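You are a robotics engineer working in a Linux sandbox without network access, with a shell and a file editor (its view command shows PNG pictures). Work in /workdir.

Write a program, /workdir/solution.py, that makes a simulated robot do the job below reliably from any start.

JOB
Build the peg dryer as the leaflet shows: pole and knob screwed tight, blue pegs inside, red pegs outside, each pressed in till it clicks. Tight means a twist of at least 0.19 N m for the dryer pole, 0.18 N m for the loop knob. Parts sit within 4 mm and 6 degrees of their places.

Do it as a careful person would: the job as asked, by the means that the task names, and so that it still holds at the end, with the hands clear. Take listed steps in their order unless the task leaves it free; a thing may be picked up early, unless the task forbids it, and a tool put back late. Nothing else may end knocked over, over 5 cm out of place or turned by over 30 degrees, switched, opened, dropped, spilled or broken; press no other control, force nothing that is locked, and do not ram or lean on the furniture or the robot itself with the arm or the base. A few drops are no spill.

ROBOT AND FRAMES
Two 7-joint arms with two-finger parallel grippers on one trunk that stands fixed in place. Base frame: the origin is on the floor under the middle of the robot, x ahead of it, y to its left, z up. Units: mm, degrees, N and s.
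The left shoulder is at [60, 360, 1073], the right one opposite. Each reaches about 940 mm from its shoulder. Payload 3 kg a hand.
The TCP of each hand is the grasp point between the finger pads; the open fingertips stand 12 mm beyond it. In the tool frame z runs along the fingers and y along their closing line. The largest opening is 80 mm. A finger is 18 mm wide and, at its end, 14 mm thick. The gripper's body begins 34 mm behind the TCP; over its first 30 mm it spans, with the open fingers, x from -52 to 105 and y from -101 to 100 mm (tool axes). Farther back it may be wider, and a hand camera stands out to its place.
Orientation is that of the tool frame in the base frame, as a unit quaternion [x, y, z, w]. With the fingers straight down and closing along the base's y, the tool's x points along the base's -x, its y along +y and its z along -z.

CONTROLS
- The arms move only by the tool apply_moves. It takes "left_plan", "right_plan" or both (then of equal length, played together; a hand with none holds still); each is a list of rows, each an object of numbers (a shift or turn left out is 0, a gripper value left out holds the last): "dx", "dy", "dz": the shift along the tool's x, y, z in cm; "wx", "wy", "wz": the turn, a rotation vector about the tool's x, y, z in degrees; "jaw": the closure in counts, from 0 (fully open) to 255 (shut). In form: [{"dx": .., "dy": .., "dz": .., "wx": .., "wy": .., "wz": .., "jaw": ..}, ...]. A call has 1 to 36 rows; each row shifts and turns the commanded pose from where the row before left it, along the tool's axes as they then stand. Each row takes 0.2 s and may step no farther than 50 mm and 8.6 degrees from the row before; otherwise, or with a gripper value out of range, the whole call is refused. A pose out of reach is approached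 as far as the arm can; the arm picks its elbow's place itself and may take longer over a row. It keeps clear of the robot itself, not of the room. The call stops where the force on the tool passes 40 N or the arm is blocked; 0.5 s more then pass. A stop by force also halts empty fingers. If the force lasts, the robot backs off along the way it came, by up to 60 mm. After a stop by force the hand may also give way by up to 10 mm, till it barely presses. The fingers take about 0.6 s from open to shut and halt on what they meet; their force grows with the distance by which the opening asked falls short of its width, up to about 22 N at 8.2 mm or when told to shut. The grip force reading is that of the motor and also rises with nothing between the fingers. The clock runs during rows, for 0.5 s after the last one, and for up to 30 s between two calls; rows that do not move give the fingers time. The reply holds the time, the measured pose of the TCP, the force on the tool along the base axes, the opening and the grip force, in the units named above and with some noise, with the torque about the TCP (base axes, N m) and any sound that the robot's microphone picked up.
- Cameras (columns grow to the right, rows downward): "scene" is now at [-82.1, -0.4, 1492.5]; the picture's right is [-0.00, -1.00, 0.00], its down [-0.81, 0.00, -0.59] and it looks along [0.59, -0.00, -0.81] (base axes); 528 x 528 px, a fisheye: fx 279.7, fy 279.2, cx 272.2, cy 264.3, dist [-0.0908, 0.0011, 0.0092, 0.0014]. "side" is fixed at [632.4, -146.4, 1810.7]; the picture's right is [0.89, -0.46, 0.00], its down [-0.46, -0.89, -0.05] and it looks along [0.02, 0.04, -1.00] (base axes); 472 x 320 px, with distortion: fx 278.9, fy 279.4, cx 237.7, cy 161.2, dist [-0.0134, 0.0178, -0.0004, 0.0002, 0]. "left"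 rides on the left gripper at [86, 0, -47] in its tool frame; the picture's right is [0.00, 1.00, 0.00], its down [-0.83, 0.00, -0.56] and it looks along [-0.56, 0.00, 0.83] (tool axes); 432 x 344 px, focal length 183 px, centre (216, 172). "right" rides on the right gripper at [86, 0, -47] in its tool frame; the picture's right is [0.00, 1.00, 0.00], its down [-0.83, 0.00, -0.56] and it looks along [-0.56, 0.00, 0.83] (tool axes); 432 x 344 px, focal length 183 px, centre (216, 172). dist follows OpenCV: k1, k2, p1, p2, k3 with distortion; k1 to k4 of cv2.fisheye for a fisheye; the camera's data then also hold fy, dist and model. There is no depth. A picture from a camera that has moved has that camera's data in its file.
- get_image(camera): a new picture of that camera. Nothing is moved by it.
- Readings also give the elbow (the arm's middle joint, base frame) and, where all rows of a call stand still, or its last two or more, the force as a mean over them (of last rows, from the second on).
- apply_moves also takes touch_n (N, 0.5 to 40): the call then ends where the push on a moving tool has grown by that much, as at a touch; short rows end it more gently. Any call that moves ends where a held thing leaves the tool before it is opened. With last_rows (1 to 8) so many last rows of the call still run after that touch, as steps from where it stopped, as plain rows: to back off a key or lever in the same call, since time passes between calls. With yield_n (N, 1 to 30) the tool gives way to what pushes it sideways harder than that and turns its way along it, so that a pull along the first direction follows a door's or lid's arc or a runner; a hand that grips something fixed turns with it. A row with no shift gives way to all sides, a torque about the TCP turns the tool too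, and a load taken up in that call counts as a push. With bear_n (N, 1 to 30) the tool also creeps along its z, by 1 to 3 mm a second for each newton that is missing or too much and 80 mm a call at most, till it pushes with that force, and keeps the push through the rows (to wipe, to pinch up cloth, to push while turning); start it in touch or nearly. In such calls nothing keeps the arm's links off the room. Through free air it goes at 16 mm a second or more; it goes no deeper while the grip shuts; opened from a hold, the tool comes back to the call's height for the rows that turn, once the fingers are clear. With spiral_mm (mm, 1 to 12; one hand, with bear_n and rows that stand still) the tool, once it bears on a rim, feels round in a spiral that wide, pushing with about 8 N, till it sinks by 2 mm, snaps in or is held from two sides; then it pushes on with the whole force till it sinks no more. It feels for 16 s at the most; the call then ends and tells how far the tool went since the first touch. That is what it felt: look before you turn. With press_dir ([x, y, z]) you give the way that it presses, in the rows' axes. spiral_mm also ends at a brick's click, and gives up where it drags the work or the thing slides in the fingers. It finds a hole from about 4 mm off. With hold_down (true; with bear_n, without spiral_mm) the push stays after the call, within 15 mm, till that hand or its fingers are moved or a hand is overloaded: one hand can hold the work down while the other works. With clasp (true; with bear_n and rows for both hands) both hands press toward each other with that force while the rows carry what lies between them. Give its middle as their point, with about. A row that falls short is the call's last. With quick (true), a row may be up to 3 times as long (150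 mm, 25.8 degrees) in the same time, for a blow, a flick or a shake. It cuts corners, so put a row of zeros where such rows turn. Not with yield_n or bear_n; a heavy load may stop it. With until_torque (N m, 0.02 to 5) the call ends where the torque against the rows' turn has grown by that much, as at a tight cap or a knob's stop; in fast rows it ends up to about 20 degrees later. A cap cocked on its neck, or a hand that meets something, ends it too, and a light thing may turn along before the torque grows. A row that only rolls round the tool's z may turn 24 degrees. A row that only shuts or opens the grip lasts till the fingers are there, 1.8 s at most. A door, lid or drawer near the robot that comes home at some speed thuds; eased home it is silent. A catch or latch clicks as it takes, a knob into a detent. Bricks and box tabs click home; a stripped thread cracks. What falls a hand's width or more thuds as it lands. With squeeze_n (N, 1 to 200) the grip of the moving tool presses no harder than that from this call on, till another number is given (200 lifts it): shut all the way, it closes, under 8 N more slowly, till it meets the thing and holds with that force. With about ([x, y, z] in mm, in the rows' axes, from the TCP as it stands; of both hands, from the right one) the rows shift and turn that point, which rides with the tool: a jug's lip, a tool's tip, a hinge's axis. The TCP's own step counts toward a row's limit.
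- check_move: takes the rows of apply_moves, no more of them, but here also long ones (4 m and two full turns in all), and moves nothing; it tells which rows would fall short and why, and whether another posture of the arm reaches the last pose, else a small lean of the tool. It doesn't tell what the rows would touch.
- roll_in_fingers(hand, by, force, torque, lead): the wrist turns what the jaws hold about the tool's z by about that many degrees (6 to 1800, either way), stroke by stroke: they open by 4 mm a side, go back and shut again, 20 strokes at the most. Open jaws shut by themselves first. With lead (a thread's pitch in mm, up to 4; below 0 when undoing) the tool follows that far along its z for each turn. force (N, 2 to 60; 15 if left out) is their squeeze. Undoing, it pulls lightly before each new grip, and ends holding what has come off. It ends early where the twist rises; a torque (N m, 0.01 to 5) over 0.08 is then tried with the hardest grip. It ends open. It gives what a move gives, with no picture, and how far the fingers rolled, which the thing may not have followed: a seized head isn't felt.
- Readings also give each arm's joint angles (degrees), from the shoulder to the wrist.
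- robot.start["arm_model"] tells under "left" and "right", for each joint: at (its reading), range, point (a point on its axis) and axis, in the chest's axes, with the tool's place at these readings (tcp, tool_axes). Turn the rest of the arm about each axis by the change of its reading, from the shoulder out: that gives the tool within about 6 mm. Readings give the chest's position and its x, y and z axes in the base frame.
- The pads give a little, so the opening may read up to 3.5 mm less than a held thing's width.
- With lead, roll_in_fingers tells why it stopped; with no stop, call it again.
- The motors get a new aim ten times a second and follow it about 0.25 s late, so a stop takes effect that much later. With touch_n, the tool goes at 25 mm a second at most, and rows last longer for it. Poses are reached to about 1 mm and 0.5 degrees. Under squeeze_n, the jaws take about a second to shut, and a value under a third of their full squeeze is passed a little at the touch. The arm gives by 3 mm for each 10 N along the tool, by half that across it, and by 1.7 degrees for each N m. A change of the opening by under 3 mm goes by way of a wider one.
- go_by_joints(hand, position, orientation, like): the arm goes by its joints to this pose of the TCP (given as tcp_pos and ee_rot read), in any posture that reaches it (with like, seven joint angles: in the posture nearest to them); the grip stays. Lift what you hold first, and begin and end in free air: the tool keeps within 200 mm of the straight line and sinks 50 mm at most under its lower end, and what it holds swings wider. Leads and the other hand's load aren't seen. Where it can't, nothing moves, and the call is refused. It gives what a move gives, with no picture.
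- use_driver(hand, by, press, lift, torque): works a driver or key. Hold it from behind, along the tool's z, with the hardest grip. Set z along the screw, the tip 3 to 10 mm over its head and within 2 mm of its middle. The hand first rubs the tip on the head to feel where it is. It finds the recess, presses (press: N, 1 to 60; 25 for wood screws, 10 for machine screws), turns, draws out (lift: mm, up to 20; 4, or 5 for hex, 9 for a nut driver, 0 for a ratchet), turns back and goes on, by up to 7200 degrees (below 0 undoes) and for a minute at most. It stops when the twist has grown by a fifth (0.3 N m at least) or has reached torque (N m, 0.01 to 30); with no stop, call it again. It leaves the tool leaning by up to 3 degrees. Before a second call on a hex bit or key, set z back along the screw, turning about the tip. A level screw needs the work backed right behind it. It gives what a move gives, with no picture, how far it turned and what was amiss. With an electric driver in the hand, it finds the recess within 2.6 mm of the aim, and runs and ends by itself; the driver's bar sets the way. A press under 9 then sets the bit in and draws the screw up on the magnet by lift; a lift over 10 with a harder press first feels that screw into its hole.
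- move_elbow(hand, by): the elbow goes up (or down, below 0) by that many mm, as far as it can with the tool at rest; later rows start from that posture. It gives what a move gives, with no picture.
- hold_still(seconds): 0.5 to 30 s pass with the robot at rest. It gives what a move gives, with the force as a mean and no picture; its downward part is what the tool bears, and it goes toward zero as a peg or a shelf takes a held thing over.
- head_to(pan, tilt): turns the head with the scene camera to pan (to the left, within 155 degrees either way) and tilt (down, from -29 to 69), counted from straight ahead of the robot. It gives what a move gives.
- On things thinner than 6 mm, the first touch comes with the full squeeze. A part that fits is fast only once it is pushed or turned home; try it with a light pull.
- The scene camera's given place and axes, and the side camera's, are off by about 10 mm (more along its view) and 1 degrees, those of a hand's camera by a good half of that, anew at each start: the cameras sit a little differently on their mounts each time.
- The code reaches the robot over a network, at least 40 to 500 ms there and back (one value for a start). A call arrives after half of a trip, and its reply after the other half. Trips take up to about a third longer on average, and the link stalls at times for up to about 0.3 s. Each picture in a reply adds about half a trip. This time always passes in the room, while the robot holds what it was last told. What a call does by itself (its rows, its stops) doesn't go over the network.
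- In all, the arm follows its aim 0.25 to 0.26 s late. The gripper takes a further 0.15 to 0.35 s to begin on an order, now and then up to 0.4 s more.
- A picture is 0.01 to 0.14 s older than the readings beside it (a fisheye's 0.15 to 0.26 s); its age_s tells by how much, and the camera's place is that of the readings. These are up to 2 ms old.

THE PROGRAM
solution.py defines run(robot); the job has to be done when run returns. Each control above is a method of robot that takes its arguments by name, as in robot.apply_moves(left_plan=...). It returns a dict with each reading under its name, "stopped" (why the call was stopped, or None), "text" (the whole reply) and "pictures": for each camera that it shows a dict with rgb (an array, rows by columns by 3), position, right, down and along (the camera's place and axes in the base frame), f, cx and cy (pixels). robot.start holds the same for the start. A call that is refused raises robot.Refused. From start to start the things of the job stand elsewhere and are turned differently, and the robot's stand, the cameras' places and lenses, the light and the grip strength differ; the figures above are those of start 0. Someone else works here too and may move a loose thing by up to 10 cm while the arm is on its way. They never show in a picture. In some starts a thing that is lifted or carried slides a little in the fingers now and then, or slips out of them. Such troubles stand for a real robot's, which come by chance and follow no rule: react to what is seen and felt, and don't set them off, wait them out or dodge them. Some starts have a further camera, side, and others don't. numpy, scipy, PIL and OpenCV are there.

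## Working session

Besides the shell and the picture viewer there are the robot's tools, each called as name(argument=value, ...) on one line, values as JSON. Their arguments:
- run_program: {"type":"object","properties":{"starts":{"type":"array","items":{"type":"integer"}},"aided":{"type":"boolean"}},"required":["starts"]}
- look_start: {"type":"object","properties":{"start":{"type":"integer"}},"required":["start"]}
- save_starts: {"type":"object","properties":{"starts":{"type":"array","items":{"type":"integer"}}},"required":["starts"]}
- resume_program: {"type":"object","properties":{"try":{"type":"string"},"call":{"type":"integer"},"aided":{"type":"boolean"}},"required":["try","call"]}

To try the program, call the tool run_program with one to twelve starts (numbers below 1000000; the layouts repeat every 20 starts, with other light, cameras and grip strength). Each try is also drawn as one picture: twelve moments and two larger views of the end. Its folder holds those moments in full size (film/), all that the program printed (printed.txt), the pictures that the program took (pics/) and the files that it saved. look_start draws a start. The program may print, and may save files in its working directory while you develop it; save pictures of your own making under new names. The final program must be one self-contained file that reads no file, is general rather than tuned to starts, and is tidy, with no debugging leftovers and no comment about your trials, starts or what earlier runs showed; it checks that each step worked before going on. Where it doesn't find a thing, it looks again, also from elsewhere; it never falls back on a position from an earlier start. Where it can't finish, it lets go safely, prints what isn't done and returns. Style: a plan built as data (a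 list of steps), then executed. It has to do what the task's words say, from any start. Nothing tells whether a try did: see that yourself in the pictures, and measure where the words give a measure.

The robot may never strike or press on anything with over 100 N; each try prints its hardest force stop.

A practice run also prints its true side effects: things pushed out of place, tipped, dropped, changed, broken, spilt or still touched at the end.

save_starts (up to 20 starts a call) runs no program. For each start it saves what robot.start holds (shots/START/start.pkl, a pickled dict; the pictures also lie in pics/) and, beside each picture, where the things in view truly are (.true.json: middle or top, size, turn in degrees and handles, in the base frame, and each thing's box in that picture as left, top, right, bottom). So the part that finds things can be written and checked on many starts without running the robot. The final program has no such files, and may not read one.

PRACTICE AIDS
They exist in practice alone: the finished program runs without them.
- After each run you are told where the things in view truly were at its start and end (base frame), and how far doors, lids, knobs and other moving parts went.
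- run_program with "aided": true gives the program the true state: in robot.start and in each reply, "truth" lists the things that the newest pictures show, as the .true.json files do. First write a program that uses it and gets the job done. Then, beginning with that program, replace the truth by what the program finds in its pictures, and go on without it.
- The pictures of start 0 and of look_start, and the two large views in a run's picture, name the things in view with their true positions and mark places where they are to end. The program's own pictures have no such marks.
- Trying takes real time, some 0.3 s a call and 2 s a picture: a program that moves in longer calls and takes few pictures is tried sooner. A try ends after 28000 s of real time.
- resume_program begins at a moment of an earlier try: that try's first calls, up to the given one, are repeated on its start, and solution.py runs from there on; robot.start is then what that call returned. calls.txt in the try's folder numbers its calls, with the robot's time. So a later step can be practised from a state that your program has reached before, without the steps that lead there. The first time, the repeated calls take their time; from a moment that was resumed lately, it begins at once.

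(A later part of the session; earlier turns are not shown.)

```bash
cd /workdir; cat src/f_job.py
```

```text
# ----------------------------------------------------------------------------------------
# The job

STANDOFF = 60
HOVER = 25
STROKE = 285

# The torques at which three strokes in turn have to end for a part to count as tight, in N m.
TORQUES = (0.28, 0.25, 0.25)

# Sideways tries, along and across the camera's direction, where a part catches on the way in.
NUDGES = [(0, 0), (0.9, 0), (-0.9, 0), (0, 0.8), (0, -0.8), (1.8, 0), (-1.8, 0), (1, 1.2), (-1, -1.2), (1, -1.2), (-1, 1.2),
          (2.7, 0), (-2.7, 0), (0, 1.8), (0, -1.8)]

# Where a held part may be let go: what that costs, the part's pose, entry and play as for a seat, how far the
# hand may lean there, and, if it is not a seat, the pose in which the part then settles.
Place = namedtuple("Place", "cost pose entry play lean settled", defaults=[None])

# A grip on the dryer's axis: the TCP's height on the part, the width there, the hand's lean and the turn to be made.
Grip = namedtuple("Grip", "height width lean sweep", defaults=[0, 0])
HANDLES = {"knob": Grip(18, 30), "pole": Grip(197, 7.4), "foot": Grip(36, 9.6)}


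class Job(Bench):

    # Choosing grasps and places

    def choose_spot(self):
        """A free place for the foot where both arms reach all round the dryer."""
        points = np.vstack([body.points[:, :2] for body in self.bodies if body.kind != "foot"])
        spots = WORK_SPOT + grid(np.arange(0, 60, 5), steps(80, 5))[:, :2]
        self.spot = min(spots, key=lambda spot: norm(spot - WORK_SPOT) + 10 * max(0, 96 - norm(points - spot, axis=1).min()))

    def seat_places(self, seat, hand, hold):
        """The turns that the part may have in its seat.  A screw should leave the wrist room for its first turn."""
        kind, pose = KINDS[seat.kind], self.seat_pose(seat)
        poses = [pose @ spin for spin in spins(kind.period)]
        return [Place((WRIST_TURN - hand.twist(pose @ inv(hold))) / 5 if seat.pitch else 0, pose, seat.entry, seat.play, kind.lean)
                for pose in poses]

    def free_spots(self, part, user):
        """Spots within the area where the parts were laid out: a cost, the spot, and the free radius round it."""
        corners = np.array([home.middle[:2] for home in self.homes])
        spots = grid(*(np.arange(low + 10, high, 30) for low, high in zip(corners.min(0), corners.max(0))), [self.table])[:, :3]
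        points = np.vstack([body.points[::3, :2] for body in self.bodies if body is not part])
        rooms = [norm(points - spot[:2], axis=1).min() for spot in spots]
        return sorted(((max(0, 70 - room) + abs(norm((spot - user.shoulder)[:2]) - 660) / 8, spot, room)
                       for spot, room in zip(spots, rooms)), key=lambda item: item[0])

    def resting_places(self, part, hold, stage, spots):
        """Where the part may be laid down in a rest of that stage, or without a stage, just as it is held.
        It is brought to 10 mm above these, since the fingers may reach lower than it does."""
        kind, places = KINDS[part.kind], []
        if stage == 0 and part.kind != "pole" and kind.stand:
            entry = RACK_HEIGHT - kind.stand - 10 if "peg" in part.kind else 10
            places = [Place(0, shift(z=10) @ home.pose @ spin, entry, 15, MOST_LEAN, home.pose)
                      for home in self.vacant_homes(part.kind, part) for spin in spins(kind.period)]
        as_held = grounded(part.kind, down(0) @ hold)
        for slant, released, settled in [(0, as_held, as_held)] if stage is None else attitudes(part.kind, hold, stage):
            radius = norm(moved(released, part.shape.points)[:, :2], axis=1).max()
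            for cost, spot, _ in [item for item in spots if item[2] > radius + 10][:10]:
                frames = [shift(*spot) @ spin for spin in spins(30)]
                places += [Place(cost + slant, shift(z=10) @ at @ released, 5, 25, MOST_LEAN, at @ settled) for at in frames]
        return places

    def taking(self, clutter, part, grasp):
        tool = part.pose @ grasp.pose
        return clutter.cost([tool @ shift(z=-back) for back in (0, STANDOFF / 2, STANDOFF)], opening_for(grasp.width))

    def best_place(self, clutter, part, grasp, places, yaw, onward=None, margin=1.5):
        """The cost of the best of the places for a part held in that grasp, and that place.
        onward is the clutter for a hand that must be able to take the part up again from there."""
        def extra(place):
            tool = place.pose @ grasp.pose
            cost = clutter.cost([tool, shift(z=place.entry + HOVER) @ tool], opening_for(grasp.width), margin)
            if onward and cost < np.inf:
                laid = part.copy(place.settled)
                cost += cheapest([(0, again) for again in grasps(laid, True)], lambda g: self.taking(onward, laid, g), 10)[0]
            return cost

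        options = [(place.cost + abs(clutter.hand.yaw(place.pose @ grasp.pose) - yaw) / 25, place)
                   for place in places if lean_of(place.pose @ grasp.pose) < place.lean]
        return cheapest(options, extra, 20 if onward else 0)

    def best_grasp(self, hand, part, places, onward=None):
        """The best grasp with which that hand can take the part to one of the places, which depend on the hold."""
        clutter = self.clutter(hand, part)

        def extra(grasp):
            cost, yaw = self.taking(clutter, part, grasp), hand.yaw(part.pose @ grasp.pose)
            return cost if cost == np.inf else cost + self.best_place(clutter, part, grasp, places(inv(grasp.pose)), yaw, onward)[0]

        options = [(grasp.cost + abs(hand.yaw(part.pose @ grasp.pose) - hand.yaw(hand.aim)) / 25, grasp) for grasp in grasps(part)]
        return cheapest(options, extra, 40 if onward else 0)[1]

    def plan(self, part, seat):
        """The hand and the grasp that take the part to its seat, or else to where it lies better; or None."""
        user = self.hand
        grasp = self.best_grasp(user, part, lambda hold: self.seat_places(seat, user, hold))
        if grasp:
            return user, grasp
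        spots, onward = self.free_spots(part, user), self.clutter(user, part)
        stages = range(KINDS[part.kind].rests[rest_of(part)[0]].stage + 1)
        for stage, hand in itertools.product(stages, sorted(self.hands.values(), key=lambda hand: hand is not user)):
            grasp = self.best_grasp(hand, part, lambda hold: self.resting_places(part, hold, stage, spots), onward)
            if grasp:
                return hand, grasp
        return None

    def place_for_load(self, places, onward=None):
        hand = self.hand
        held = hand.grasp._replace(pose=inv(hand.hold))
        return self.best_place(self.clutter(), hand.load, held, places, hand.yaw(hand.aim), onward, -1.5)[1]

    # Handling the parts

    def reach_in(self, goal, what):
        """Moves the open fingers round a part, feeling for anything in the way."""
        hand = self.hand
        if hand.path().to(goal @ shift(z=-5), pace=5).to(goal, pace=2.5).rest(1).run(touch_n=5):
            if norm(place_of(hand.pose) - place_of(goal)) > 4:
                raise Trouble("the fingers met something on the way to the " + what)
            hand.path().back(1, 1).rest(1).run()

    def lift_for(self, part):
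        """How far the part must rise to be free of its holder or seat."""
        others = [body for body in self.bodies if body is not part]
        return next((rise for rise in range(10, 91, 10) if part.copy(shift(z=rise) @ part.pose).clearance(others, 8) > 6), 10)

    def pick(self, part, grasp):
        hand, opening = self.hand, opening_for(grasp.width)
        for reach in (15, 6):
            self.travel(part.pose @ grasp.pose @ shift(z=-STANDOFF), opening)
            if self.locate(part, hand.look(), reach) < 3:
                break
        self.reach_in(part.pose @ grasp.pose, part.kind)
        self.locate(part, hand.look(), 6)
        off = inv(hand.pose) @ part.pose @ grasp.pose
        if norm(place_of(off)[:2]) > 2.5:
            hand.path().to(hand.aim @ shift(*place_of(off)[:2]), pace=3).rest(1).run(touch_n=5)
            off = inv(hand.pose) @ part.pose @ grasp.pose
        start, lift = hand.aim, self.lift_for(part)
        self.loose.remove(part)
        hand.load, hand.grasp = part, grasp
        hand.hold = hand.gripped = shift(off[0, 3], 0, off[2, 3]) @ turn(y=rotvec(off)[1]) @ inv(grasp.pose)
        hand.path().jaw(0).up(6, 3).up(lift - 6, 12).run()
        if not hand.holds(grasp.width):
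            hand.load = None
            hand.path().to(start, pace=5).run(touch_n=4)
            raise Trouble("the fingers missed the %s" % part.kind)

    def let_go(self, width):
        self.hand.load = None
        self.hand.path().jaw(opening_for(width)).back(STANDOFF, 15).rest(2).run()

    def lower(self, place):
        """Lowers the held part into the place by touch, trying a little aside where it catches."""
        hand, height = self.hand, place.entry + 2
        tool = place.pose @ inv(hand.hold)
        ahead = turn(z=hand.yaw(tool))[:3, :2]
        for nudge in NUDGES:
            goal = shift(*(ahead @ nudge)) @ tool
            path = hand.path().to(shift(z=height + 2) @ goal, pace=5).rest(1)
            if not path.to(shift(z=-18) @ goal, pace=3).run(touch_n=5):
                raise Trouble("the %s met nothing at its place" % hand.load.kind)
            height = hand.pose[2, 3] - tool[2, 3]
            if height < place.play:
                return
            if height > place.entry + 8:
                break
        raise Trouble("the %s does not go into its place" % hand.load.kind)

    def set_down(self, user):
        """Lays the held part down where the user, a hand, can best take it up again."""
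        hand, part = self.hand, self.hand.load
        spots, onward = self.free_spots(part, user), self.clutter(user)
        for stage, again in [(0, onward), (1, onward), (2, onward), (0, None), (None, None)]:
            place = self.place_for_load(self.resting_places(part, hand.hold, stage, spots), again)
            if place:
                break
        else:
            raise Trouble("there is no place to lay the %s down" % part.kind)
        self.travel(shift(z=place.entry + HOVER) @ place.pose @ inv(hand.hold))
        self.check_load(hand.look())
        self.lower(place)
        self.let_go(hand.grasp.width)
        self.inspect(part.kind, part.copy(place.settled).middle)

    def sits_in(self, part, seat):
        """Whether a loose part has already got into the seat; a peg may still stand proud."""
        off = inv(self.seat_pose(seat)) @ part.pose
        return (norm(off[:2, 3]) < 4 and -4 < off[2, 3] < seat.play + 13 * ("peg" in seat.kind) and tilt_of(off) < 10
                and (seat.kind != "arm" or abs(yaw_of(off)) < 10))

    def fetch(self, seat):
        """Gets a part into the fingers, held so that it can go into the seat.  One that lies badly is first laid
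        down better, if need be by the other hand.  Returns False if a part turns out to be in the seat already."""
        user = self.hand
        for _ in range(6):
            if user.load:
                if self.place_for_load(self.seat_places(seat, user, user.hold)):
                    return True
                self.set_down(user)
            if self.missing(seat.kind):
                self.take_stock(seat.kind)
            if not seat.onto:
                self.choose_spot()
            parts = sorted((part for part in self.loose if part.kind == seat.kind),
                           key=lambda part: norm(place_of(part.pose) - place_of(self.seat_pose(seat))))
            if parts and self.sits_in(parts[0], seat):
                self.loose.remove(parts[0])
                self.built[seat.name] = parts[0]
                return False
            for part in parts:
                plan = self.plan(part, seat)
                if plan:
                    break
            else:
                raise Trouble("no %s is to be seen where it can be gripped" % seat.kind)
            self.take_over(plan[0])
            self.pick(part, plan[1])
            if self.hand is not user:
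                self.set_down(user)
                self.take_over(user)
        raise Trouble("the %s can't be gripped so that it goes in" % seat.kind)

    def bring(self, seat):
        """Carries the held part to just above its seat, looking at both.  Returns the place to lower it into."""
        hand = self.hand
        for looks in range(5):
            place = self.place_for_load(self.seat_places(seat, hand, hand.hold))
            if not place:
                raise Trouble("there is no way to bring the %s to its place" % seat.name)
            above = shift(z=seat.entry + HOVER) @ place.pose @ inv(hand.hold)
            off = inv(hand.aim) @ above
            if looks and norm(place_of(off)) < 3 and norm(rotvec(off)) < 3:
                return place
            self.travel(above)
            view = hand.look()
            if not self.check_load(view):
                raise Trouble("the %s is not properly in the fingers" % seat.kind)
            if seat.onto:
                self.track_dryer([view])
        raise Trouble("the %s does not keep still" % seat.kind)

    def click(self, name):
        for force in (12, 14):
            if not self.hand.heard_click():
                self.hand.path().up(-9, 1).run(touch_n=force)
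        if self.hand.heard_click():
            self.fast.add(name)

    def press_home(self, seat):
        """Presses on the head of a peg that has not been heard to click."""
        hand, peg = self.hand, self.built[seat.name]
        clutter, head = self.clutter(without=peg), self.seat_pose(seat) @ shift(z=peg.shape.height + 12)
        options = [(pitch + abs(hand.twist(head @ spin @ down(0))) / 25, head @ spin @ down(0, pitch))
                   for spin in spins(0) for pitch in (0, 15)]
        tool = cheapest(options, lambda tool: clutter.cost([tool, shift(z=40) @ tool], 0))[1]
        if tool is None:
            raise Trouble("there is no way to press on the " + seat.name)
        self.travel(shift(z=40) @ tool, 0)
        hand.path().to(shift(z=-4) @ tool, pace=3).run(touch_n=4)
        self.click(seat.name)
        peg.pose = self.seat_pose(seat)
        hand.path().up(STANDOFF, 15).jaw(40).run()

    def start_thread(self, seat):
        """Gives the held part a first turn about its own axis, and tries with a light pull whether it holds."""
        hand = self.hand
        hand.path().swing(hand.load.middle, min(265, hand.twist(hand.aim) + 145), 7.5, seat.pitch).run()
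        rest = hand.aim
        if not hand.path().up(5, 0.8).run(touch_n=3):
            raise Trouble("the thread of the %s did not take" % seat.name)
        hand.path().to(rest, pace=2).run()

    def check_seated(self, seat, play):
        """Looks whether the part sits as deep as it should, and if it doesn't seem so, again from all sides.
        A part that does not is counted as astray."""
        for stations in (None, ALL_ROUND):
            views = self.look_round(self.built[seat.name].middle, stations) if stations else [self.hand.look()]
            if views:
                self.track_dryer(views)
                if seat.name in self.fast or self.height_in(seat, views) < play:
                    return
        del self.built[seat.name]
        raise Trouble("the %s does not sit in its place" % seat.name)

    def install(self, name):
        hand, seat = self.hand, SEATS[name]
        if name not in self.built and self.fetch(seat):
            part = hand.load
            self.lower(self.bring(seat))
            if "peg" in seat.kind:
                self.click(name)
            if seat.pitch:
                self.start_thread(seat)
            pose = self.seat_pose(seat)
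            part.pose = pose @ shift(z=max(0, part.pose[2, 3] - pose[2, 3]) if seat.pitch else 0)
            self.built[name] = part
            self.let_go(hand.grasp.width)
        if "peg" in seat.kind and name not in self.fast:
            self.press_home(seat)
        self.check_seated(seat, seat.play + 2 if seat.pitch else 3)

    # Turning the screwed parts

    def axis(self, name):
        return shift(*self.built.get("pole", self.built["foot"]).middle[:2], self.built[name].pose[2, 3])

    def close_in(self, name, grip):
        """Brings the open fingers round the dryer's axis, placed so that the hand can make the grip's turn.
        Returns the tool's pose relative to the part's axis."""
        hand, clutter, axis = self.hand, self.clutter(), self.axis(name)

        def extra(tool):
            turned = [axis @ turn(z=-angle) @ tool for angle in np.linspace(0, grip.sweep, grip.sweep // 15 + 1)]
            if any(abs(hand.twist(a) - hand.twist(b)) > 90 for a, b in zip(turned, turned[1:])):
                return np.inf
            return clutter.cost(turned + [turned[end] @ shift(z=-STANDOFF) for end in (0, -1)], opening_for(grip.width), 0)

        tools = [spin @ shift(z=grip.height) @ down(0, grip.lean) for spin in spins(5)]
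        tool = cheapest([(abs(hand.twist(axis @ tool) + 60 * hand.sign - grip.sweep / 2) / 20, tool) for tool in tools], extra)[1]
        if tool is None:
            raise Trouble("there is no way to get a grip on the " + name)
        self.travel(axis @ tool @ shift(z=-STANDOFF), opening_for(grip.width))
        self.track_dryer([hand.look()])
        self.reach_in(self.axis(name) @ tool, name)
        return tool

    def clasp(self, name, grip, tool, press):
        """Centres the open fingers on the part, shuts them and presses down by that many mm."""
        hand = self.hand
        self.track_dryer([hand.look()])
        hand.path().to(self.axis(name) @ tool, pace=3).jaw(0).up(-press, 1).run()
        if not hand.holds(grip.width):
            raise Trouble("the fingers missed the " + name)

    def screw_down(self, name, grip):
        """Turns a part whose thread has taken, stroke by stroke, until it resists."""
        hand, seat, part = self.hand, SEATS[name], self.built[name]
        tool, feed = self.close_in(name, grip), seat.pitch * STROKE / 360
        for _ in range(int(seat.play / feed) + 2):
            self.clasp(name, grip, tool, 0.5)
            resists = hand.path().roll(STROKE, seat.pitch).run(until_torque=0.08)
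            height = part.pose[2, 3] - self.seat_pose(seat)[2, 3]
            part.pose = shift(z=-min(feed, height)) @ part.pose
            if resists and height < 2 + feed:
                break
            turned = hand.twist(self.axis(name) @ tool) - hand.twist(hand.aim)
            hand.path().jaw(opening_for(grip.width)).roll(-turned).to(self.axis(name) @ tool).run()
        self.let_go(grip.width)
        part.pose = self.seat_pose(seat)
        views = [hand.look()]
        self.track_dryer(views)
        height = self.height_in(seat, views)
        if 3.5 < height < np.inf:
            part.pose = shift(z=height) @ part.pose
            raise Trouble("the %s still stands proud" % name)

    def tighten(self, name, grip):
        """Turns a part slowly until the torque has ended three strokes, each with a new grip."""
        hand, tool, stops = self.hand, self.close_in(name, grip), 0
        for _ in range(14):
            self.clasp(name, grip, tool, 1.5)
            axis, yaw = place_of(self.axis(name)), hand.yaw(hand.aim)
            stops += hand.path().swing(axis, grip.sweep, 2.5).run(until_torque=TORQUES[stops])
            if stops == len(TORQUES):
                self.fast.add(name)
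                return self.let_go(grip.width)
            hand.path().jaw(opening_for(grip.width)).swing(axis, hand.yaw(hand.aim) - yaw, 7).up(1.5, 2).run()
        raise Trouble("the %s does not get tight" % name)

    # After a trouble

    def back_off(self):
        """Up and away from whatever the hand was at.  A part that does not come along is left where it is."""
        hand = self.hand
        if hand.load:
            start = hand.aim
            if hand.slack(shift(z=20) @ start) < 0 or not hand.path().up(self.lift_for(hand.load), 3).run(touch_n=14):
                return
            hand.load = None
            hand.path().to(start, pace=2).run()
        path = hand.path().jaw(min(80, hand.width + 14))
        path.back(40 if hand.slack(hand.aim @ shift(z=-40)) > 0 else 0, 5).run(touch_n=8)

    def centre_dryer(self):
        """Carries what is built back to its spot, with the hand that is nearer to it."""
        foot = self.built["foot"]
        self.take_over(min(self.hands.values(), key=lambda hand: norm(foot.middle - hand.shoulder)))
        self.study()
        hand, name = self.hand, next(name for name in HANDLES if name in self.built)
        self.clasp(name, HANDLES[name], self.close_in(name, HANDLES[name]), 0)
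        start, way = place_of(hand.pose), self.spot - foot.middle[:2]
        hand.path().up(9, 2).rest(2).run()
        hand.path().to(shift(*way) @ hand.aim, pace=5).run(touch_n=6)
        hand.path().up(-12, 1.5).run(touch_n=8)
        self.shift_dryer(place_of(hand.pose) - start)
        self.let_go(HANDLES[name].width)

    def recover(self, user, afresh):
        """Gets ready to try a step again.  With afresh, a held part is laid down, to be gripped anew."""
        self.back_off()
        astray = "foot" in self.built and norm(self.built["foot"].middle[:2] - self.spot) > 25
        if self.hand.load and (afresh or astray or self.hand is not user):
            self.set_down(user)
        if astray:
            self.centre_dryer()
        self.take_over(user)
        if self.built:
            self.study()

    def empty_hand(self):
        if self.hand.load:
            self.set_down(self.hand)


# ----------------------------------------------------------------------------------------
# The plan

Step = namedtuple("Step", "title hand action details", defaults=[{}])
PLAN = [
    Step("move the hands aside", "left", Job.clear_the_view),
    Step("find the parts on the left", "left", Job.survey,
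         dict(kinds=("hub", "disc", "arm", "knob"), marks=("hub", "disc"))),
    Step("find the parts on the right", "right", Job.survey,
         dict(kinds=("foot", "dish", "blue peg", "red peg", "pole"), marks=("blue peg", "red peg"))),
    Step("stand the foot within reach", "right", Job.install, dict(name="foot")),
    Step("lay the dish on the foot", "right", Job.install, dict(name="dish")),
    Step("start the pole on its thread", "right", Job.install, dict(name="pole")),
    Step("screw the pole down", "right", Job.screw_down, dict(name="pole", grip=Grip(170, 12, 0, STROKE))),
    Step("tighten the pole", "right", Job.tighten, dict(name="pole", grip=Grip(138, 36, 60, 45))),
    Step("measure the pole", "left", Job.study),
    Step("put the hub on", "left", Job.install, dict(name="hub")),
    *[Step("put %s in" % name, "left", Job.install, dict(name=name)) for name in ARMS],
    Step("lay the disc on", "left", Job.install, dict(name="disc")),
    Step("start the knob on its thread", "left", Job.install, dict(name="knob")),
    Step("screw the knob down", "left", Job.screw_down, dict(name="knob", grip=Grip(17, 30, 0, STROKE))),
    Step("tighten the knob", "left", Job.tighten, dict(name="knob", grip=Grip(16, 30, 0, 85))),
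    Step("measure the arms", "right", Job.study),
    *[Step("press in the " + name, "right", Job.install, dict(name=name)) for name in SEATS if "peg" in name],
    Step("take the hands away", "right", Job.park),
]
ATTEMPTS = 8


def attempt(job, robot, step):
    """Does a step, trying again after a trouble.  Returns whether it got done."""
    hand = job.hands[step.hand]
    for count in range(ATTEMPTS):
        try:
            if count:
                job.recover(hand, afresh=count % 2 == 0)
            job.take_over(hand)
            step.action(job, **step.details)
            return True
        except (Trouble, robot.Refused) as trouble:
            print("%s: %s" % (step.title, trouble))
    return False


def run(robot):
    job = Job(robot)
    for index, step in enumerate(PLAN):
        if not attempt(job, robot, step):
            for action in (job.back_off, job.empty_hand, job.park):
                with contextlib.suppress(Trouble, robot.Refused):
                    action()
            print("Not done:", "; ".join(left.title for left in PLAN[index:]))
            return
        print("done:", step.title)
```

```bash
cd /workdir; cat dev/build.py dev/wrap.py dev/lg.sh; cat dev/rep.py; pgrep -af python | head
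```

```text
"""build.py final | dev [stop=N] [resume=runs/NNN_startK:step] [extra=file]"""
import sys,glob,pickle,zlib,base64
src=''.join(open(f).read() for f in sorted(glob.glob('/workdir/src/[a-y]_*.py')))
o=dict(a.split('=') for a in sys.argv[2:])
if sys.argv[1]=='dev':
    res=''
    if 'resume' in o:
        run,step=o['resume'].split(':'); d=pickle.load(open('%s/s%02d.pkl'%(run,int(step)),'rb'))
        st=pickle.load(open('/workdir/shots/0/start.pkl','rb')); st['pictures']={k:{'position':v['position']} for k,v in st['pictures'].items()}; d['start']=st
        res=base64.b64encode(zlib.compress(pickle.dumps(d))).decode(); print('resume at call',d['n'])
    src+='\n_STOP=%s\n_RESUME=%r\n'%(o.get('stop','None'),res)+open('/workdir/dev/wrap.py').read()
    if 'extra' in o: src+=open(o['extra']).read()
open('/workdir/solution.py','w').write(src); compile(src,'s','exec'); print(len(src.split('\n')),'lines')


# ======================= development wrapper (not part of the final program) =======================
import pickle as _pk, time as _tm, traceback as _tb, base64 as _b64, zlib as _zl
np.set_printoptions(precision=2, suppress=True, linewidth=220)
_S = dict(n=0, t=0.0, job=None, views=[], cpu=_tm.process_time(), truth=None)
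def _show(T): return np.r_[place_of(T), rotvec(T)]
def _dump(b): return (b.kind, b.pose.copy(), None)
def _state(job):
    return dict(table=job.table, tables=dict(job.tables), loose=[_dump(b) for b in job.loose], homes=[_dump(b) for b in job.homes], spot=job.spot,
                built={k: _dump(b) for k, b in job.built.items()}, tight=set(job.fast), side=job.hand.side if job.hand else None,
                hands={s: dict(mount=h.mount.copy(), offset=h.offset.copy(), aim=h.aim.copy(), pose=h.pose.copy(), width=h.width, hold=h.hold, gripped=h.gripped,
                               grasp=tuple(h.grasp) if h.grasp else None, load=_dump(h.load) if h.load else None) for s, h in job.hands.items()})
def _body(d): return Body(d[0], d[1])
def _restore(job, st):
    job.table, job.tables, job.fast, job.spot = st['table'], dict(st['tables']), set(st['tight']), st.get('spot', WORK_SPOT)
    job.loose = [_body(d) for d in st.get('homes', [])]; job.place_fixtures()
    job.loose = [_body(d) for d in st['loose']]; job.built = {k: _body(d) for k, d in st['built'].items()}
    for s, h in job.hands.items():
        d = st['hands'][s]
        for k in ('mount', 'offset', 'aim', 'pose', 'width', 'hold', 'gripped'): setattr(h, k, d[k])
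        h.load = _body(d['load']) if d['load'] else None
        h.grasp = Grasp(*d['grasp']) if d.get('grasp') else Grasp(0, np.eye(4), h.width + 1)
    job.hand = job.hands[st['side']] if st['side'] else None
def _flush():
    for rec in _S['views']:
        rec['after'] = _state(_S['job']); _pk.dump(rec, open('v%04d.pkl' % rec['n'], 'wb'))
    _S['views'] = []
def _swivel(r, side):
    h = _S['job'].hands[side]; T = shift(*r[side + '_tcp_pos']); T[:3, :3] = Rotation.from_quat(r[side + '_ee_rot']).as_matrix()
    a = h.wrist(T) - h.shoulder; a /= norm(a); e = np.array(r[side + '_elbow']) - h.shoulder; e -= a * (e @ a)
    return np.degrees(np.arcsin(e @ np.cross([0, 0, 1], a) / norm(e) / norm(a[:2])))
class _Robot:
    def __init__(s, r): s._r = r; s.start = r.start; s.Refused = r.Refused
    def __getattr__(s, name):
        def call(**k):
            _flush(); _S['n'] += 1
            r = getattr(s._r, name)(**k)
            _S['t'] = r.get('time', _S['t'])
            if name == 'get_image' and k['camera'] in ('left', 'right'):
                pic = dict(r['pictures'][k['camera']]); pic['rgb'] = cv2.imencode('.png', np.asarray(pic['rgb']))[1].tobytes()
                _S['views'].append(dict(n=_S['n'], side=k['camera'], pic=pic, truth=r.get('truth'), before=_state(_S['job']))); _S['truth'] = r.get('truth')
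                print('  #%d look %s' % (_S['n'], k['camera']))
            elif name in ('apply_moves', 'move_elbow'):
                side = k.get('hand') or ('left' if 'left_plan' in k else 'right')
                ex = [l[:160] for l in r['text'].split('\n') if not l.startswith(('time', 'left_', 'right_', 'chest', 'head pan', 'left joints', 'right joints', 'stops so far')) and 'as much as was asked' not in l and l.strip()]
                T = np.eye(4); T[:3, :3] = Rotation.from_quat(r[side + '_ee_rot']).as_matrix(); T = T @ turn(y=180)
                print('  #%d t%.0f %s%s%s' % (_S['n'], _S['t'], side[0].upper(), len(k[side + '_plan']) if side + '_plan' in k else 'ELBOW', ' TOUCH' if r['stopped'] else ''), r[side + '_tcp_pos'], 'yaw %.0f tilt %.1f' % (yaw_of(T), tilt_of(T)),
                      'F', r[side + '_ft_force'], 'T', r[side + '_torque'], 'w', r[side + '_width'], 'q7 %.0f' % r[side + '_joint angles'][6], 'sw %.0f' % _swivel(r, side), ('>> ' + ' | '.join(ex)) if ex else '')
            return r
        return call
_NAMES = {'foot': 'weighted foot', 'dish': 'drip dish', 'pole': 'dryer pole', 'hub': 'square hub', 'arm': 'dryer arm', 'disc': 'lock disc', 'knob': 'loop knob', 'blue peg': 'fork peg', 'red peg': 'fork peg'}
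def _vs(b):
    c = [t for t in _S['truth'] or [] if t['name'] == _NAMES.get(b.kind)]
    if not c: return ''
    t = min(c, key=lambda t: norm(b.middle - t['centre']))
    return '(est-true %s tilt %s)' % (np.round(b.middle - t['centre'], 1), t['tilt'])
def _yaws(): return 'YAWS ' + ' '.join('%s %s' % (t['name'].split()[-1], t.get('turn', t.get('yaw'))) for t in _S['truth'] or [] if t['name'].split()[-1] in ('foot', 'pole', 'knob', 'hub'))
def _after(cls, name, fn):
    old = getattr(cls, name) if cls else globals()[name]
    def new(*a, **k):
        t = _tm.process_time(); _S['scans'] = _S['scans'][-4:]; r = old(*a, **k); fn(r, _tm.process_time() - t, *a, **k); return r
    setattr(cls, name, new) if cls else globals().__setitem__(name, new)
_S['scans'] = []; _S['fits'] = []; _S['support'] = {}
def _fitlog(r, dt, *a, **k): _S['support'] = {b.kind[:4]: round(float(v), 2) for b, v in r.items()}; _S['fits'] = _S['fits'][-1:] + [round(float(list(r.values())[0]), 2)]
def _desc(b): return '%s %s tilt %.0f' % (b.kind, np.round(b.middle), tilt_of(b.pose))
_after(Freedom, 'scan', lambda r, dt, f, *a, **k: _S['scans'].append((round(float(r), 2), f.used.copy())))
_after(None, 'fit', _fitlog)
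_after(None, 'search', lambda r, dt, v, kind, *a, **k: print('    search %s %.1fs' % (kind, dt), ['%.2f@%d,%d,%d' % (s, *b.middle) for s, b in r[:7]]))
_after(None, 'polish', lambda r, dt, v, g, o, level: r[0] > 0.4 and print('    polish %.2f' % r[0], 'level' if level else 'free', _desc(r[1]), _vs(r[1])))
_after(Bench, 'identify', lambda r, dt, j, v, kind, near: print('    identify %.1fs missing %d' % (dt, j.missing(kind)), _desc(j.loose[-1]) if j.loose else ''))
_after(None, 'fit_mount', lambda r, dt, v, bodies, o: print('    mount %.1fs' % dt, _show(v[0].hand.mount), 'rise %.2f' % r, 'offset', v[0].hand.offset, len(v), _S['support'], *['\n       %s %s %s' % (b.kind, _show(b.pose)[[0, 1, 2, 5]], _vs(b)) for b in bodies]))
_after(Bench, 'locate', lambda r, dt, j, p, *a: print('    locate %s moved %.2f scores' % (p.kind, r), _S['scans'][-3][0], _S['scans'][-1][0], 'supports', _S['fits'], _show(p.pose)[[0, 1, 2, 5]], _vs(p)))
_after(Bench, 'check_load', lambda r, dt, j, v: print('    load', r, 'scores', _S['scans'][-3][0], _S['scans'][-1][0], 'supports', _S['fits'], _S['scans'][-1][1][[0, 2, 4]], 'SLID' if j.hand.gripped is j.hand.hold else '', 'hold-anchor', _show(j.hand.hold @ inv(j.hand.gripped)), _vs(v.load), '%.1fs' % dt))
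_after(Bench, 'track_dryer', lambda r, dt, j, *a, **k: print('    dryer %.1fs table %.2f' % (dt, j.table), _S['support'], ' '.join('%s%s' % (n[0] + n[-1], np.round(np.r_[place_of(b.pose), yaw_of(b.pose), tilt_of(b.pose)], 1)[:2 if n in ('foot', 'dish', 'pole') else 5]) for n, b in j.built.items() if n in ('foot', 'pole', 'hub')), _vs(j.built.get('pole', j.built['foot'])), _yaws()))
_after(Bench, 'height_in', lambda r, dt, j, seat, v: print('    seated', seat.name, r, 'score %.2f' % _S['scans'][-1][0], _S['scans'][-1][1], _vs(j.built[seat.name])))
_after(Job, 'lower', lambda r, dt, j, place: print('    lowered', j.hand.load.kind, 'off', place_of(j.hand.load.pose) - place_of(place.pose)))
_after(Clutter, 'route', lambda r, dt, c, *a: dt > 1 and print('    route %.1fs' % dt))
_after(Job, 'plan', lambda r, dt, j, part, seat: print('    plan %.1fs' % dt, _desc(part), r and '%s cost %.0f yaw %.0f lean %.0f' % (r[0].side, r[1].cost, r[0].yaw(part.pose @ r[1].pose), lean_of(part.pose @ r[1].pose))))
_after(Job, 'place_for_load', lambda r, dt, j, *a: r and r.settled is not None and print('    resting place %.1fs' % dt, _desc(j.hand.load.copy(r.pose)), 'lean %.0f' % lean_of(r.pose @ inv(j.hand.hold))))
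_init = Job.__init__
def _newinit(j, robot): _init(j, robot); _S['job'] = j
Job.__init__ = _newinit
_attempt = attempt
def attempt(job, robot, step):
    i = next((i for i, s in enumerate(PLAN) if s is step), -1)
    _pk.dump(dict(state=_state(job), n=_S['n'], step=i), open('s%02d.pkl' % i, 'wb'))
    print('== STEP %d %s (call %d, t %.0f, cpu %.0f)' % (i, step.title, _S['n'], _S['t'], _tm.process_time() - _S['cpu']))
    if i == _STOP: raise SystemExit
    return _attempt(job, robot, step)
_run = run
def run(robot):
    try:
        if _RESUME:
            d = _pk.loads(_zl.decompress(_b64.b64decode(_RESUME))); r = _Robot(robot)
            r.start = d['start']; job = Job(r); _restore(job, d['state']); _S['n'] = d['n']
            for step in PLAN[d['step']:]:
                if not attempt(job, r, step): print('FAILED'); break
        else: _run(_Robot(robot))
    except SystemExit: pass
    except Exception: print(_tb.format_exc())
    _flush(); print('== END t %.0f cpu %.0f' % (_S['t'], _tm.process_time() - _S['cpu']))
#!/bin/bash
# lg.sh run from to [cols]
awk -v a="== STEP $2 " -v b="== STEP $(( ${3:-$2} + 1 )) " 'index($0,a)==1{p=1} index($0,b)==1{p=0} p' /workdir/runs/$1/printed.txt | sed -e 's/ tilt / /; s/\[//g; s/\]//g; s/,//g; s/  */ /g' | cut -c1-${4:-200}
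"""offline: rebuild job and view from a run's vNNNN.pkl"""
exec(open('/workdir/dev/off.py').read())
_w=open('/workdir/dev/wrap.py').read()
exec(_w[_w.index('def _body'):_w.index('def _flush')])
_st=pickle.load(open('/workdir/shots/0/start.pkl','rb'))
class Fake:
    start=_st
    class Refused(Exception): pass
    def get_image(s,camera): return {'pictures':{camera:s.pic}}
def rd(run): return glob.glob('/workdir/runs/'+run)[0] if '/' not in run else run
def load(run,n,when='before',job=None):
    rec=pickle.load(open('%s/v%04d.pkl'%(rd(run),n),'rb'))
    pic=dict(rec['pic']); pic['rgb']=cv2.imdecode(np.frombuffer(pic['rgb'],np.uint8),1)
    r=Fake(); r.pic=pic; j=Job(r); _restore(j,rec['before']); h=j.hands[rec['side']]; v=h.look()
    if when=='after':
        _restore(j,rec['after'])
        if h.load and len(v.riders)>1: v.riders[1].pose=v.riders[0].pose@h.hold
    if job: v.hand=job.hands[rec['side']]
    v.raw=pic['rgb']; v.name='%s:%d'%(run[:11],n); v.truth=rec['truth']
    return j,v
def looks(run): return sorted(int(f[-8:-4]) for f in glob.glob(rd(run)+'/v*.pkl'))
def draw(run,ns,out='/tmp/o.png',cols=2,S=2,when='after',half=None,centre=None,bare=False):
    ims=[]
    for n in ns:
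        j,v=load(run,n,when); bodies=[] if bare else [b for b in j.bodies if b.shape.colour]+v.riders[1:]
        ims.append(overlay(v,bodies,j.bodies,S=S,half=half,centre=centre))
    sheet(ims,out,cols)
if __name__=='__main__' and len(sys.argv)>2 and sys.argv[0].endswith('rep.py'):
    o=dict(a.split('=') for a in sys.argv[2:] if '=' in a)
    draw(sys.argv[1],[int(a) for a in sys.argv[2:] if '=' not in a],**{k:(v if k in('out','when') else eval(v)) for k,v in o.items()})
```

```bash
cd /workdir; pkill -f dev/dry.py; python dev/build.py dev
```

```text
1911 lines
```

run_program(starts=[3,7], aided=true)

```text
start 3: the program ran to its end; ended at 78 s after 36 calls; force stops 0; side effects: none; picture: runs/020_start3/film.png
truly, at the start (base frame, mm): weighted foot middle [750.0, -40.0, 767.0], turned -92.0 degrees; drip dish middle [804.0, -266.0, 758.0], turned -92.0 degrees; square hub middle [625.0, 129.0, 760.0], turned -92.0 degrees; lock disc middle [627.0, 224.0, 753.0], turned -92.0 degrees; dryer arm middle [715.0, 241.0, 766.0], turned -92.0 degrees; dryer arm middle [767.0, 240.0, 766.0], turned -92.0 degrees; dryer arm middle [819.0, 238.0, 766.0], turned -92.0 degrees; dryer arm middle [871.0, 237.0, 766.0], turned -92.0 degrees; dryer pole middle [810.0, -417.0, 855.0], turned -92.0 degrees; loop knob middle [630.0, 314.0, 770.0], turned -92.0 degrees; fork peg middle [604.0, -368.0, 790.0], turned -92.0 degrees; fork peg middle [649.0, -370.0, 790.0], turned -92.0 degrees; fork peg middle [606.0, -278.0, 790.0], turned -92.0 degrees; fork peg middle [652.0, -235.0, 790.0], turned -92.0 degrees; fork peg middle [605.0, -323.0, 790.0], turned -92.0 degrees; fork peg middle [650.0, -325.0, 790.0], turned -92.0 degrees
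truly, at the end (base frame, mm): weighted foot middle [750.0, -40.0, 767.0], turned -92.0 degrees; drip dish middle [804.0, -266.0, 758.0], turned -92.0 degrees; square hub middle [625.0, 129.0, 760.0], turned -92.0 degrees; lock disc middle [627.0, 224.0, 753.0], turned -92.0 degrees; dryer arm middle [715.0, 241.0, 766.0], turned -92.0 degrees; dryer arm middle [767.0, 240.0, 766.0], turned -92.0 degrees; dryer arm middle [819.0, 238.0, 766.0], turned -92.0 degrees; dryer arm middle [871.0, 237.0, 766.0], turned -92.0 degrees; dryer pole middle [810.0, -417.0, 855.0], turned -92.0 degrees; loop knob middle [630.0, 314.0, 770.0], turned -92.0 degrees; fork peg middle [604.0, -368.0, 790.0], turned -92.0 degrees; fork peg middle [649.0, -370.0, 790.0], turned -92.0 degrees; fork peg middle [606.0, -278.0, 790.0], turned -92.0 degrees; fork peg middle [652.0, -235.0, 790.0], turned -92.0 degrees; fork peg middle [605.0, -323.0, 790.0], turned -92.0 degrees; fork peg middle [650.0, -325.0, 790.0], turned -92.0 degrees
']
    search dish 0.4s ['1.00@807,-268,758', '1.00@807,-268,758', '1.00@807,-268,758', '1.00@807,-268,758', '1.00@806,-268,758', '1.00@806,-268,758', '1.00@806,-268,758']
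    search blue peg 0.2s ['0.97@610,-323,790', '0.97@608,-368,790', '0.97@608,-367,790', '0.96@610,-323,790', '0.82@655,-279,790', '0.80@655,-283,790', '0.76@609,-276,790']
    search red peg 0.2s ['1.00@613,-236,790', '1.00@656,-236,790', '1.00@657,-237,790', '1.00@653,-325,790', '1.00@653,-325,790', '1.00@652,-368,790', '1.00@652,-368,790']
    search pole 1.1s ['0.87@809,-415,856', '0.82@808,-415,856', '0.82@808,-415,856', '0.82@808,-415,856', '0.52@864,-427,856', '0.29@895,-191,856', '0.27@508,-448,856']
  #25 t62 R12 [631.4, -296.0, 908.3] yaw -74 tilt 0.3 F [0.1, 0.2, 0.4] T [0.04, 0.0, 0.03] w 80.2 q7 82 sw -1 
  #26 look right
  #27 t65 R13 [570.9, -257.8, 908.1] yaw 6 tilt 25.0 F [-1.0, 0.4, -0.5] T [0.0, -0.01, -0.01] w 80.2 q7 34 sw -3 
  #28 look right
  #29 t68 R9 [661.2, -350.4, 922.7] yaw 6 tilt 22.1 F [-0.1, 0.4, 0.5] T [0.02, 0.01, -0.01] w 80.2 q7 2 sw -9 
  #30 look right
  #31 t72 R14 [632.7, -320.1, 898.7] yaw 91 tilt 14.9 F [-0.8, 0.4, 0.0] T [0.01, 0.02, 0.01] w 80.2 q7 -92 sw -14 
  #32 look right
  #33 t74 R5 [563.4, -343.9, 967.4] yaw 91 tilt 0.3 F [-0.2, 0.0, 0.0] T [0.02, -0.04, -0.03] w 80.2 q7 -88 sw -0 
  #34 look right
  #35 t78 R14 [637.0, -301.8, 907.7] yaw -179 tilt 0.0 F [0.4, -0.3, 0.1] T [0.01, 0.02, -0.02] w 80.2 q7 -158 sw -20 
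  #36 look right
Traceback (most recent call last):
  File "solution.py", line 1907, in run
    else: _run(_Robot(robot))
          ~~~~^^^^^^^^^^^^^^^
  File "solution.py", line 1799, in run
    if not attempt(job, robot, step):
           ~~~~~~~^^^^^^^^^^^^^^^^^^
  File "solution.py", line 1898, in attempt
    return _attempt(job, robot, step)
  File "solution.py", line 1789, in attempt
    step.action(job, **step.details)
    ~~~~~~~~~~~^^^^^^^^^^^^^^^^^^^^^
  File "solution.py", line 1160, in survey
    rise = fit_mount(views + self.look_round(target, FOR_THE_CAMERA), parts, self.bodies)
  File "solution.py", line 1870, in new
    t = _tm.process_time(); _S['scans'] = _S['scans'][-4:]; r = old(*a, **k); fn(r, _tm.process_time() - t, *a, **k); return r
                                                                ~~~^^^^^^^^^
  File "solution.py", line 528, in fit_mount
    if len({seen.view for seen in sightings}) < 4:
            ^^^^^^^^^
AttributeError: 'NoneType' object has no attribute 'view'

== END t 78 cpu 28

start 7: the program ran to its end; ended at 1024 s after 365 calls; force stops 0; side effects: none; picture: runs/020_start7/film.png
truly, at the start (base frame, mm): weighted foot middle [757.0, -28.0, 767.0], turned -90.0 degrees; drip dish middle [818.0, -253.0, 758.0], turned -90.0 degrees; square hub middle [626.0, 136.0, 760.0], turned -90.0 degrees; lock disc middle [626.0, 231.0, 753.0], turned -90.0 degrees; dryer arm middle [712.0, 252.0, 766.0], turned -90.0 degrees; dryer arm middle [764.0, 252.0, 766.0], turned -90.0 degrees; dryer arm middle [816.0, 252.0, 766.0], turned -90.0 degrees; dryer arm middle [868.0, 253.0, 766.0], turned -90.0 degrees; dryer pole middle [829.0, -403.0, 855.0], turned -90.0 degrees; loop knob middle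 [625.0, 321.0, 770.0], turned -90.0 degrees; fork peg middle [622.0, -361.0, 790.0], turned -90.0 degrees; fork peg middle [667.0, -361.0, 790.0], turned -90.0 degrees; fork peg middle [621.0, -271.0, 790.0], turned -90.0 degrees; fork peg middle [666.0, -226.0, 790.0], turned -90.0 degrees; fork peg middle [621.0, -316.0, 790.0], turned -90.0 degrees; fork peg middle [666.0, -316.0, 790.0], turned -90.0 degrees
truly, at the end (base frame, mm): weighted foot middle [666.0, -29.0, 767.0], turned -97.0 degrees; drip dish middle [667.0, -29.0, 772.0], turned -95.0 degrees; square hub middle [667.0, -29.0, 922.0], turned -116.0 degrees; lock disc middle [667.0, -29.0, 949.0], turned -97.0 degrees; dryer arm middle [733.0, -61.0, 931.0], turned -26.0 degrees; dryer arm middle [602.0, 5.0, 931.0], turned 153.0 degrees; dryer arm middle [700.0, 37.0, 931.0], turned 63.0 degrees; dryer arm middle [635.0, -94.0, 931.0], turned -116.0 degrees; dryer pole middle [666.0, -29.0, 870.0], turned -59.0 degrees; loop knob middle [667.0, -29.0, 975.0], turned -39.0 degrees; fork peg middle [635.0, -94.0, 924.0], turned -116.0 degrees; fork peg middle [614.0, -136.0, 924.0], turned -86.0 degrees; fork peg middle [602.0, 5.0, 924.0], turned -87.0 degrees; fork peg middle [774.0, -81.0, 924.0], turned -87.0 degrees; fork peg middle [700.0, 37.0, 924.0], turned -116.0 degrees; fork peg middle [721.0, 78.0, 924.0], turned -117.0 degrees
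yer 0.2s table 748.53 {'foot': 1.0, 'dish': 0.76, 'pole': 0.0, 'hub': 0.96, 'arm': 0.0, 'disc': 0.97} ft[666.5 -28.7] pe[666.4 -28.7] hb[667.1 -28.5 910.6 -26.2   0.6] (est-true [ 0.5  0.3 -0.7] tilt 0) YAWS foot -97.0 hub -116.0 pole -59.0 knob -39.0
done: press in the red peg on arm 3
== STEP 26 press in the red peg on arm 4 (call 354, t 989, cpu 122)
    plan 0.1s red peg [ 666. -361.  789.] tilt 0 right cost 0 yaw 90 lean 0
  #355 t994 R15 [667.2, -358.8, 887.6] yaw 90 tilt 0.1 F [-0.8, 0.5, 0.1] T [-0.01, -0.05, 0.05] w 36.2 q7 -84 sw -7 
  #356 look right
    locate red peg moved 0.15 scores 1.0 1.0 supports [0.95, 0.95] [ 666.59 -360.94  756.39    0.  ] (est-true [-0.4  0.1 -0.6] tilt 0)
  #357 t999 R16 [666.6, -360.1, 825.9] yaw 90 tilt 0.1 F [0.1, -0.9, 0.6] T [0.0, -0.02, -0.01] w 36.2 q7 -82 sw -8 
  #358 look right
    locate red peg moved 0.47 scores 0.94 0.94 supports [0.91, 0.91] [ 666.75 -360.5   756.38    0.  ] (est-true [-0.2  0.5 -0.6] tilt 0)
  #359 t1004 R10 [667.8, -360.3, 895.8] yaw 90 tilt 0.1 F [0.6, -0.4, 0.0] T [-0.04, -0.01, 0.0] w 19.0 q7 -84 sw -7 
  #360 t1007 R13 [611.7, -136.4, 1039.3] yaw 94 tilt 0.1 F [-0.6, -0.1, -0.8] T [0.0, 0.01, -0.01] w 19.0 q7 -68 sw -6 
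  #361 look right
    load True scores 0.71 0.71 supports [0.61, 0.64] [-1.43  0.76  1.63]  hold-anchor [-0.1   0.1  -0.02  0.17  0.89  0.  ] (est-true [-0.1 -0.1 -0. ] tilt 0) 0.5s
    dryer 0.4s table 748.53 {'foot': 0.56, 'dish': 0.67, 'pole': 0.96, 'hub': 0.83, 'arm': 0.88, 'disc': 0.98} ft[666.9 -29. ] pe[666.8 -28.7] hb[667.5 -28.3 910.6 -26.5   0.6] (est-true [ 0.8  0.3 -0.7] tilt 0) YAWS foot -97.0 hub -116.0 pole -59.0 knob -39.0
  #362 t1016 R32 TOUCH [614.4, -135.0, 960.2] yaw 94 tilt 0.9 F [-1.2, -0.7, -2.0] T [-0.05, -0.01, 0.01] w 19.0 q7 -66 sw -7 >> heard: snap
    lowered red peg off [ 0.36  0.12 -0.33]
  #363 t1018 R7 [613.6, -134.5, 1020.6] yaw 94 tilt 0.9 F [0.6, -0.9, 0.2] T [0.03, 0.01, 0.02] w 36.0 q7 -68 sw -5 
  #364 look right
    dryer 0.4s table 748.53 {'foot': 0.79, 'dish': 0.56, 'pole': 0.97, 'hub': 0.8, 'arm': 0.91, 'disc': 0.92} ft[667. -29.] pe[666.8 -28.7] hb[667.6 -28.2 910.6 -26.4   0.5] (est-true [ 0.9  0.3 -0.7] tilt 0) YAWS foot -97.0 hub -116.0 pole -59.0 knob -39.0
done: press in the red peg on arm 4
== STEP 27 take the hands away (call 364, t 1018, cpu 124)
  #365 t1023 R14 [469.8, -400.1, 1049.9] yaw -0 tilt 0.3 F [-0.2, -0.1, -0.7] T [-0.01, -0.01, 0.02] w 36.0 q7 -10 sw 5 
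done: take the hands away
== END t 1023 cpu 124
```

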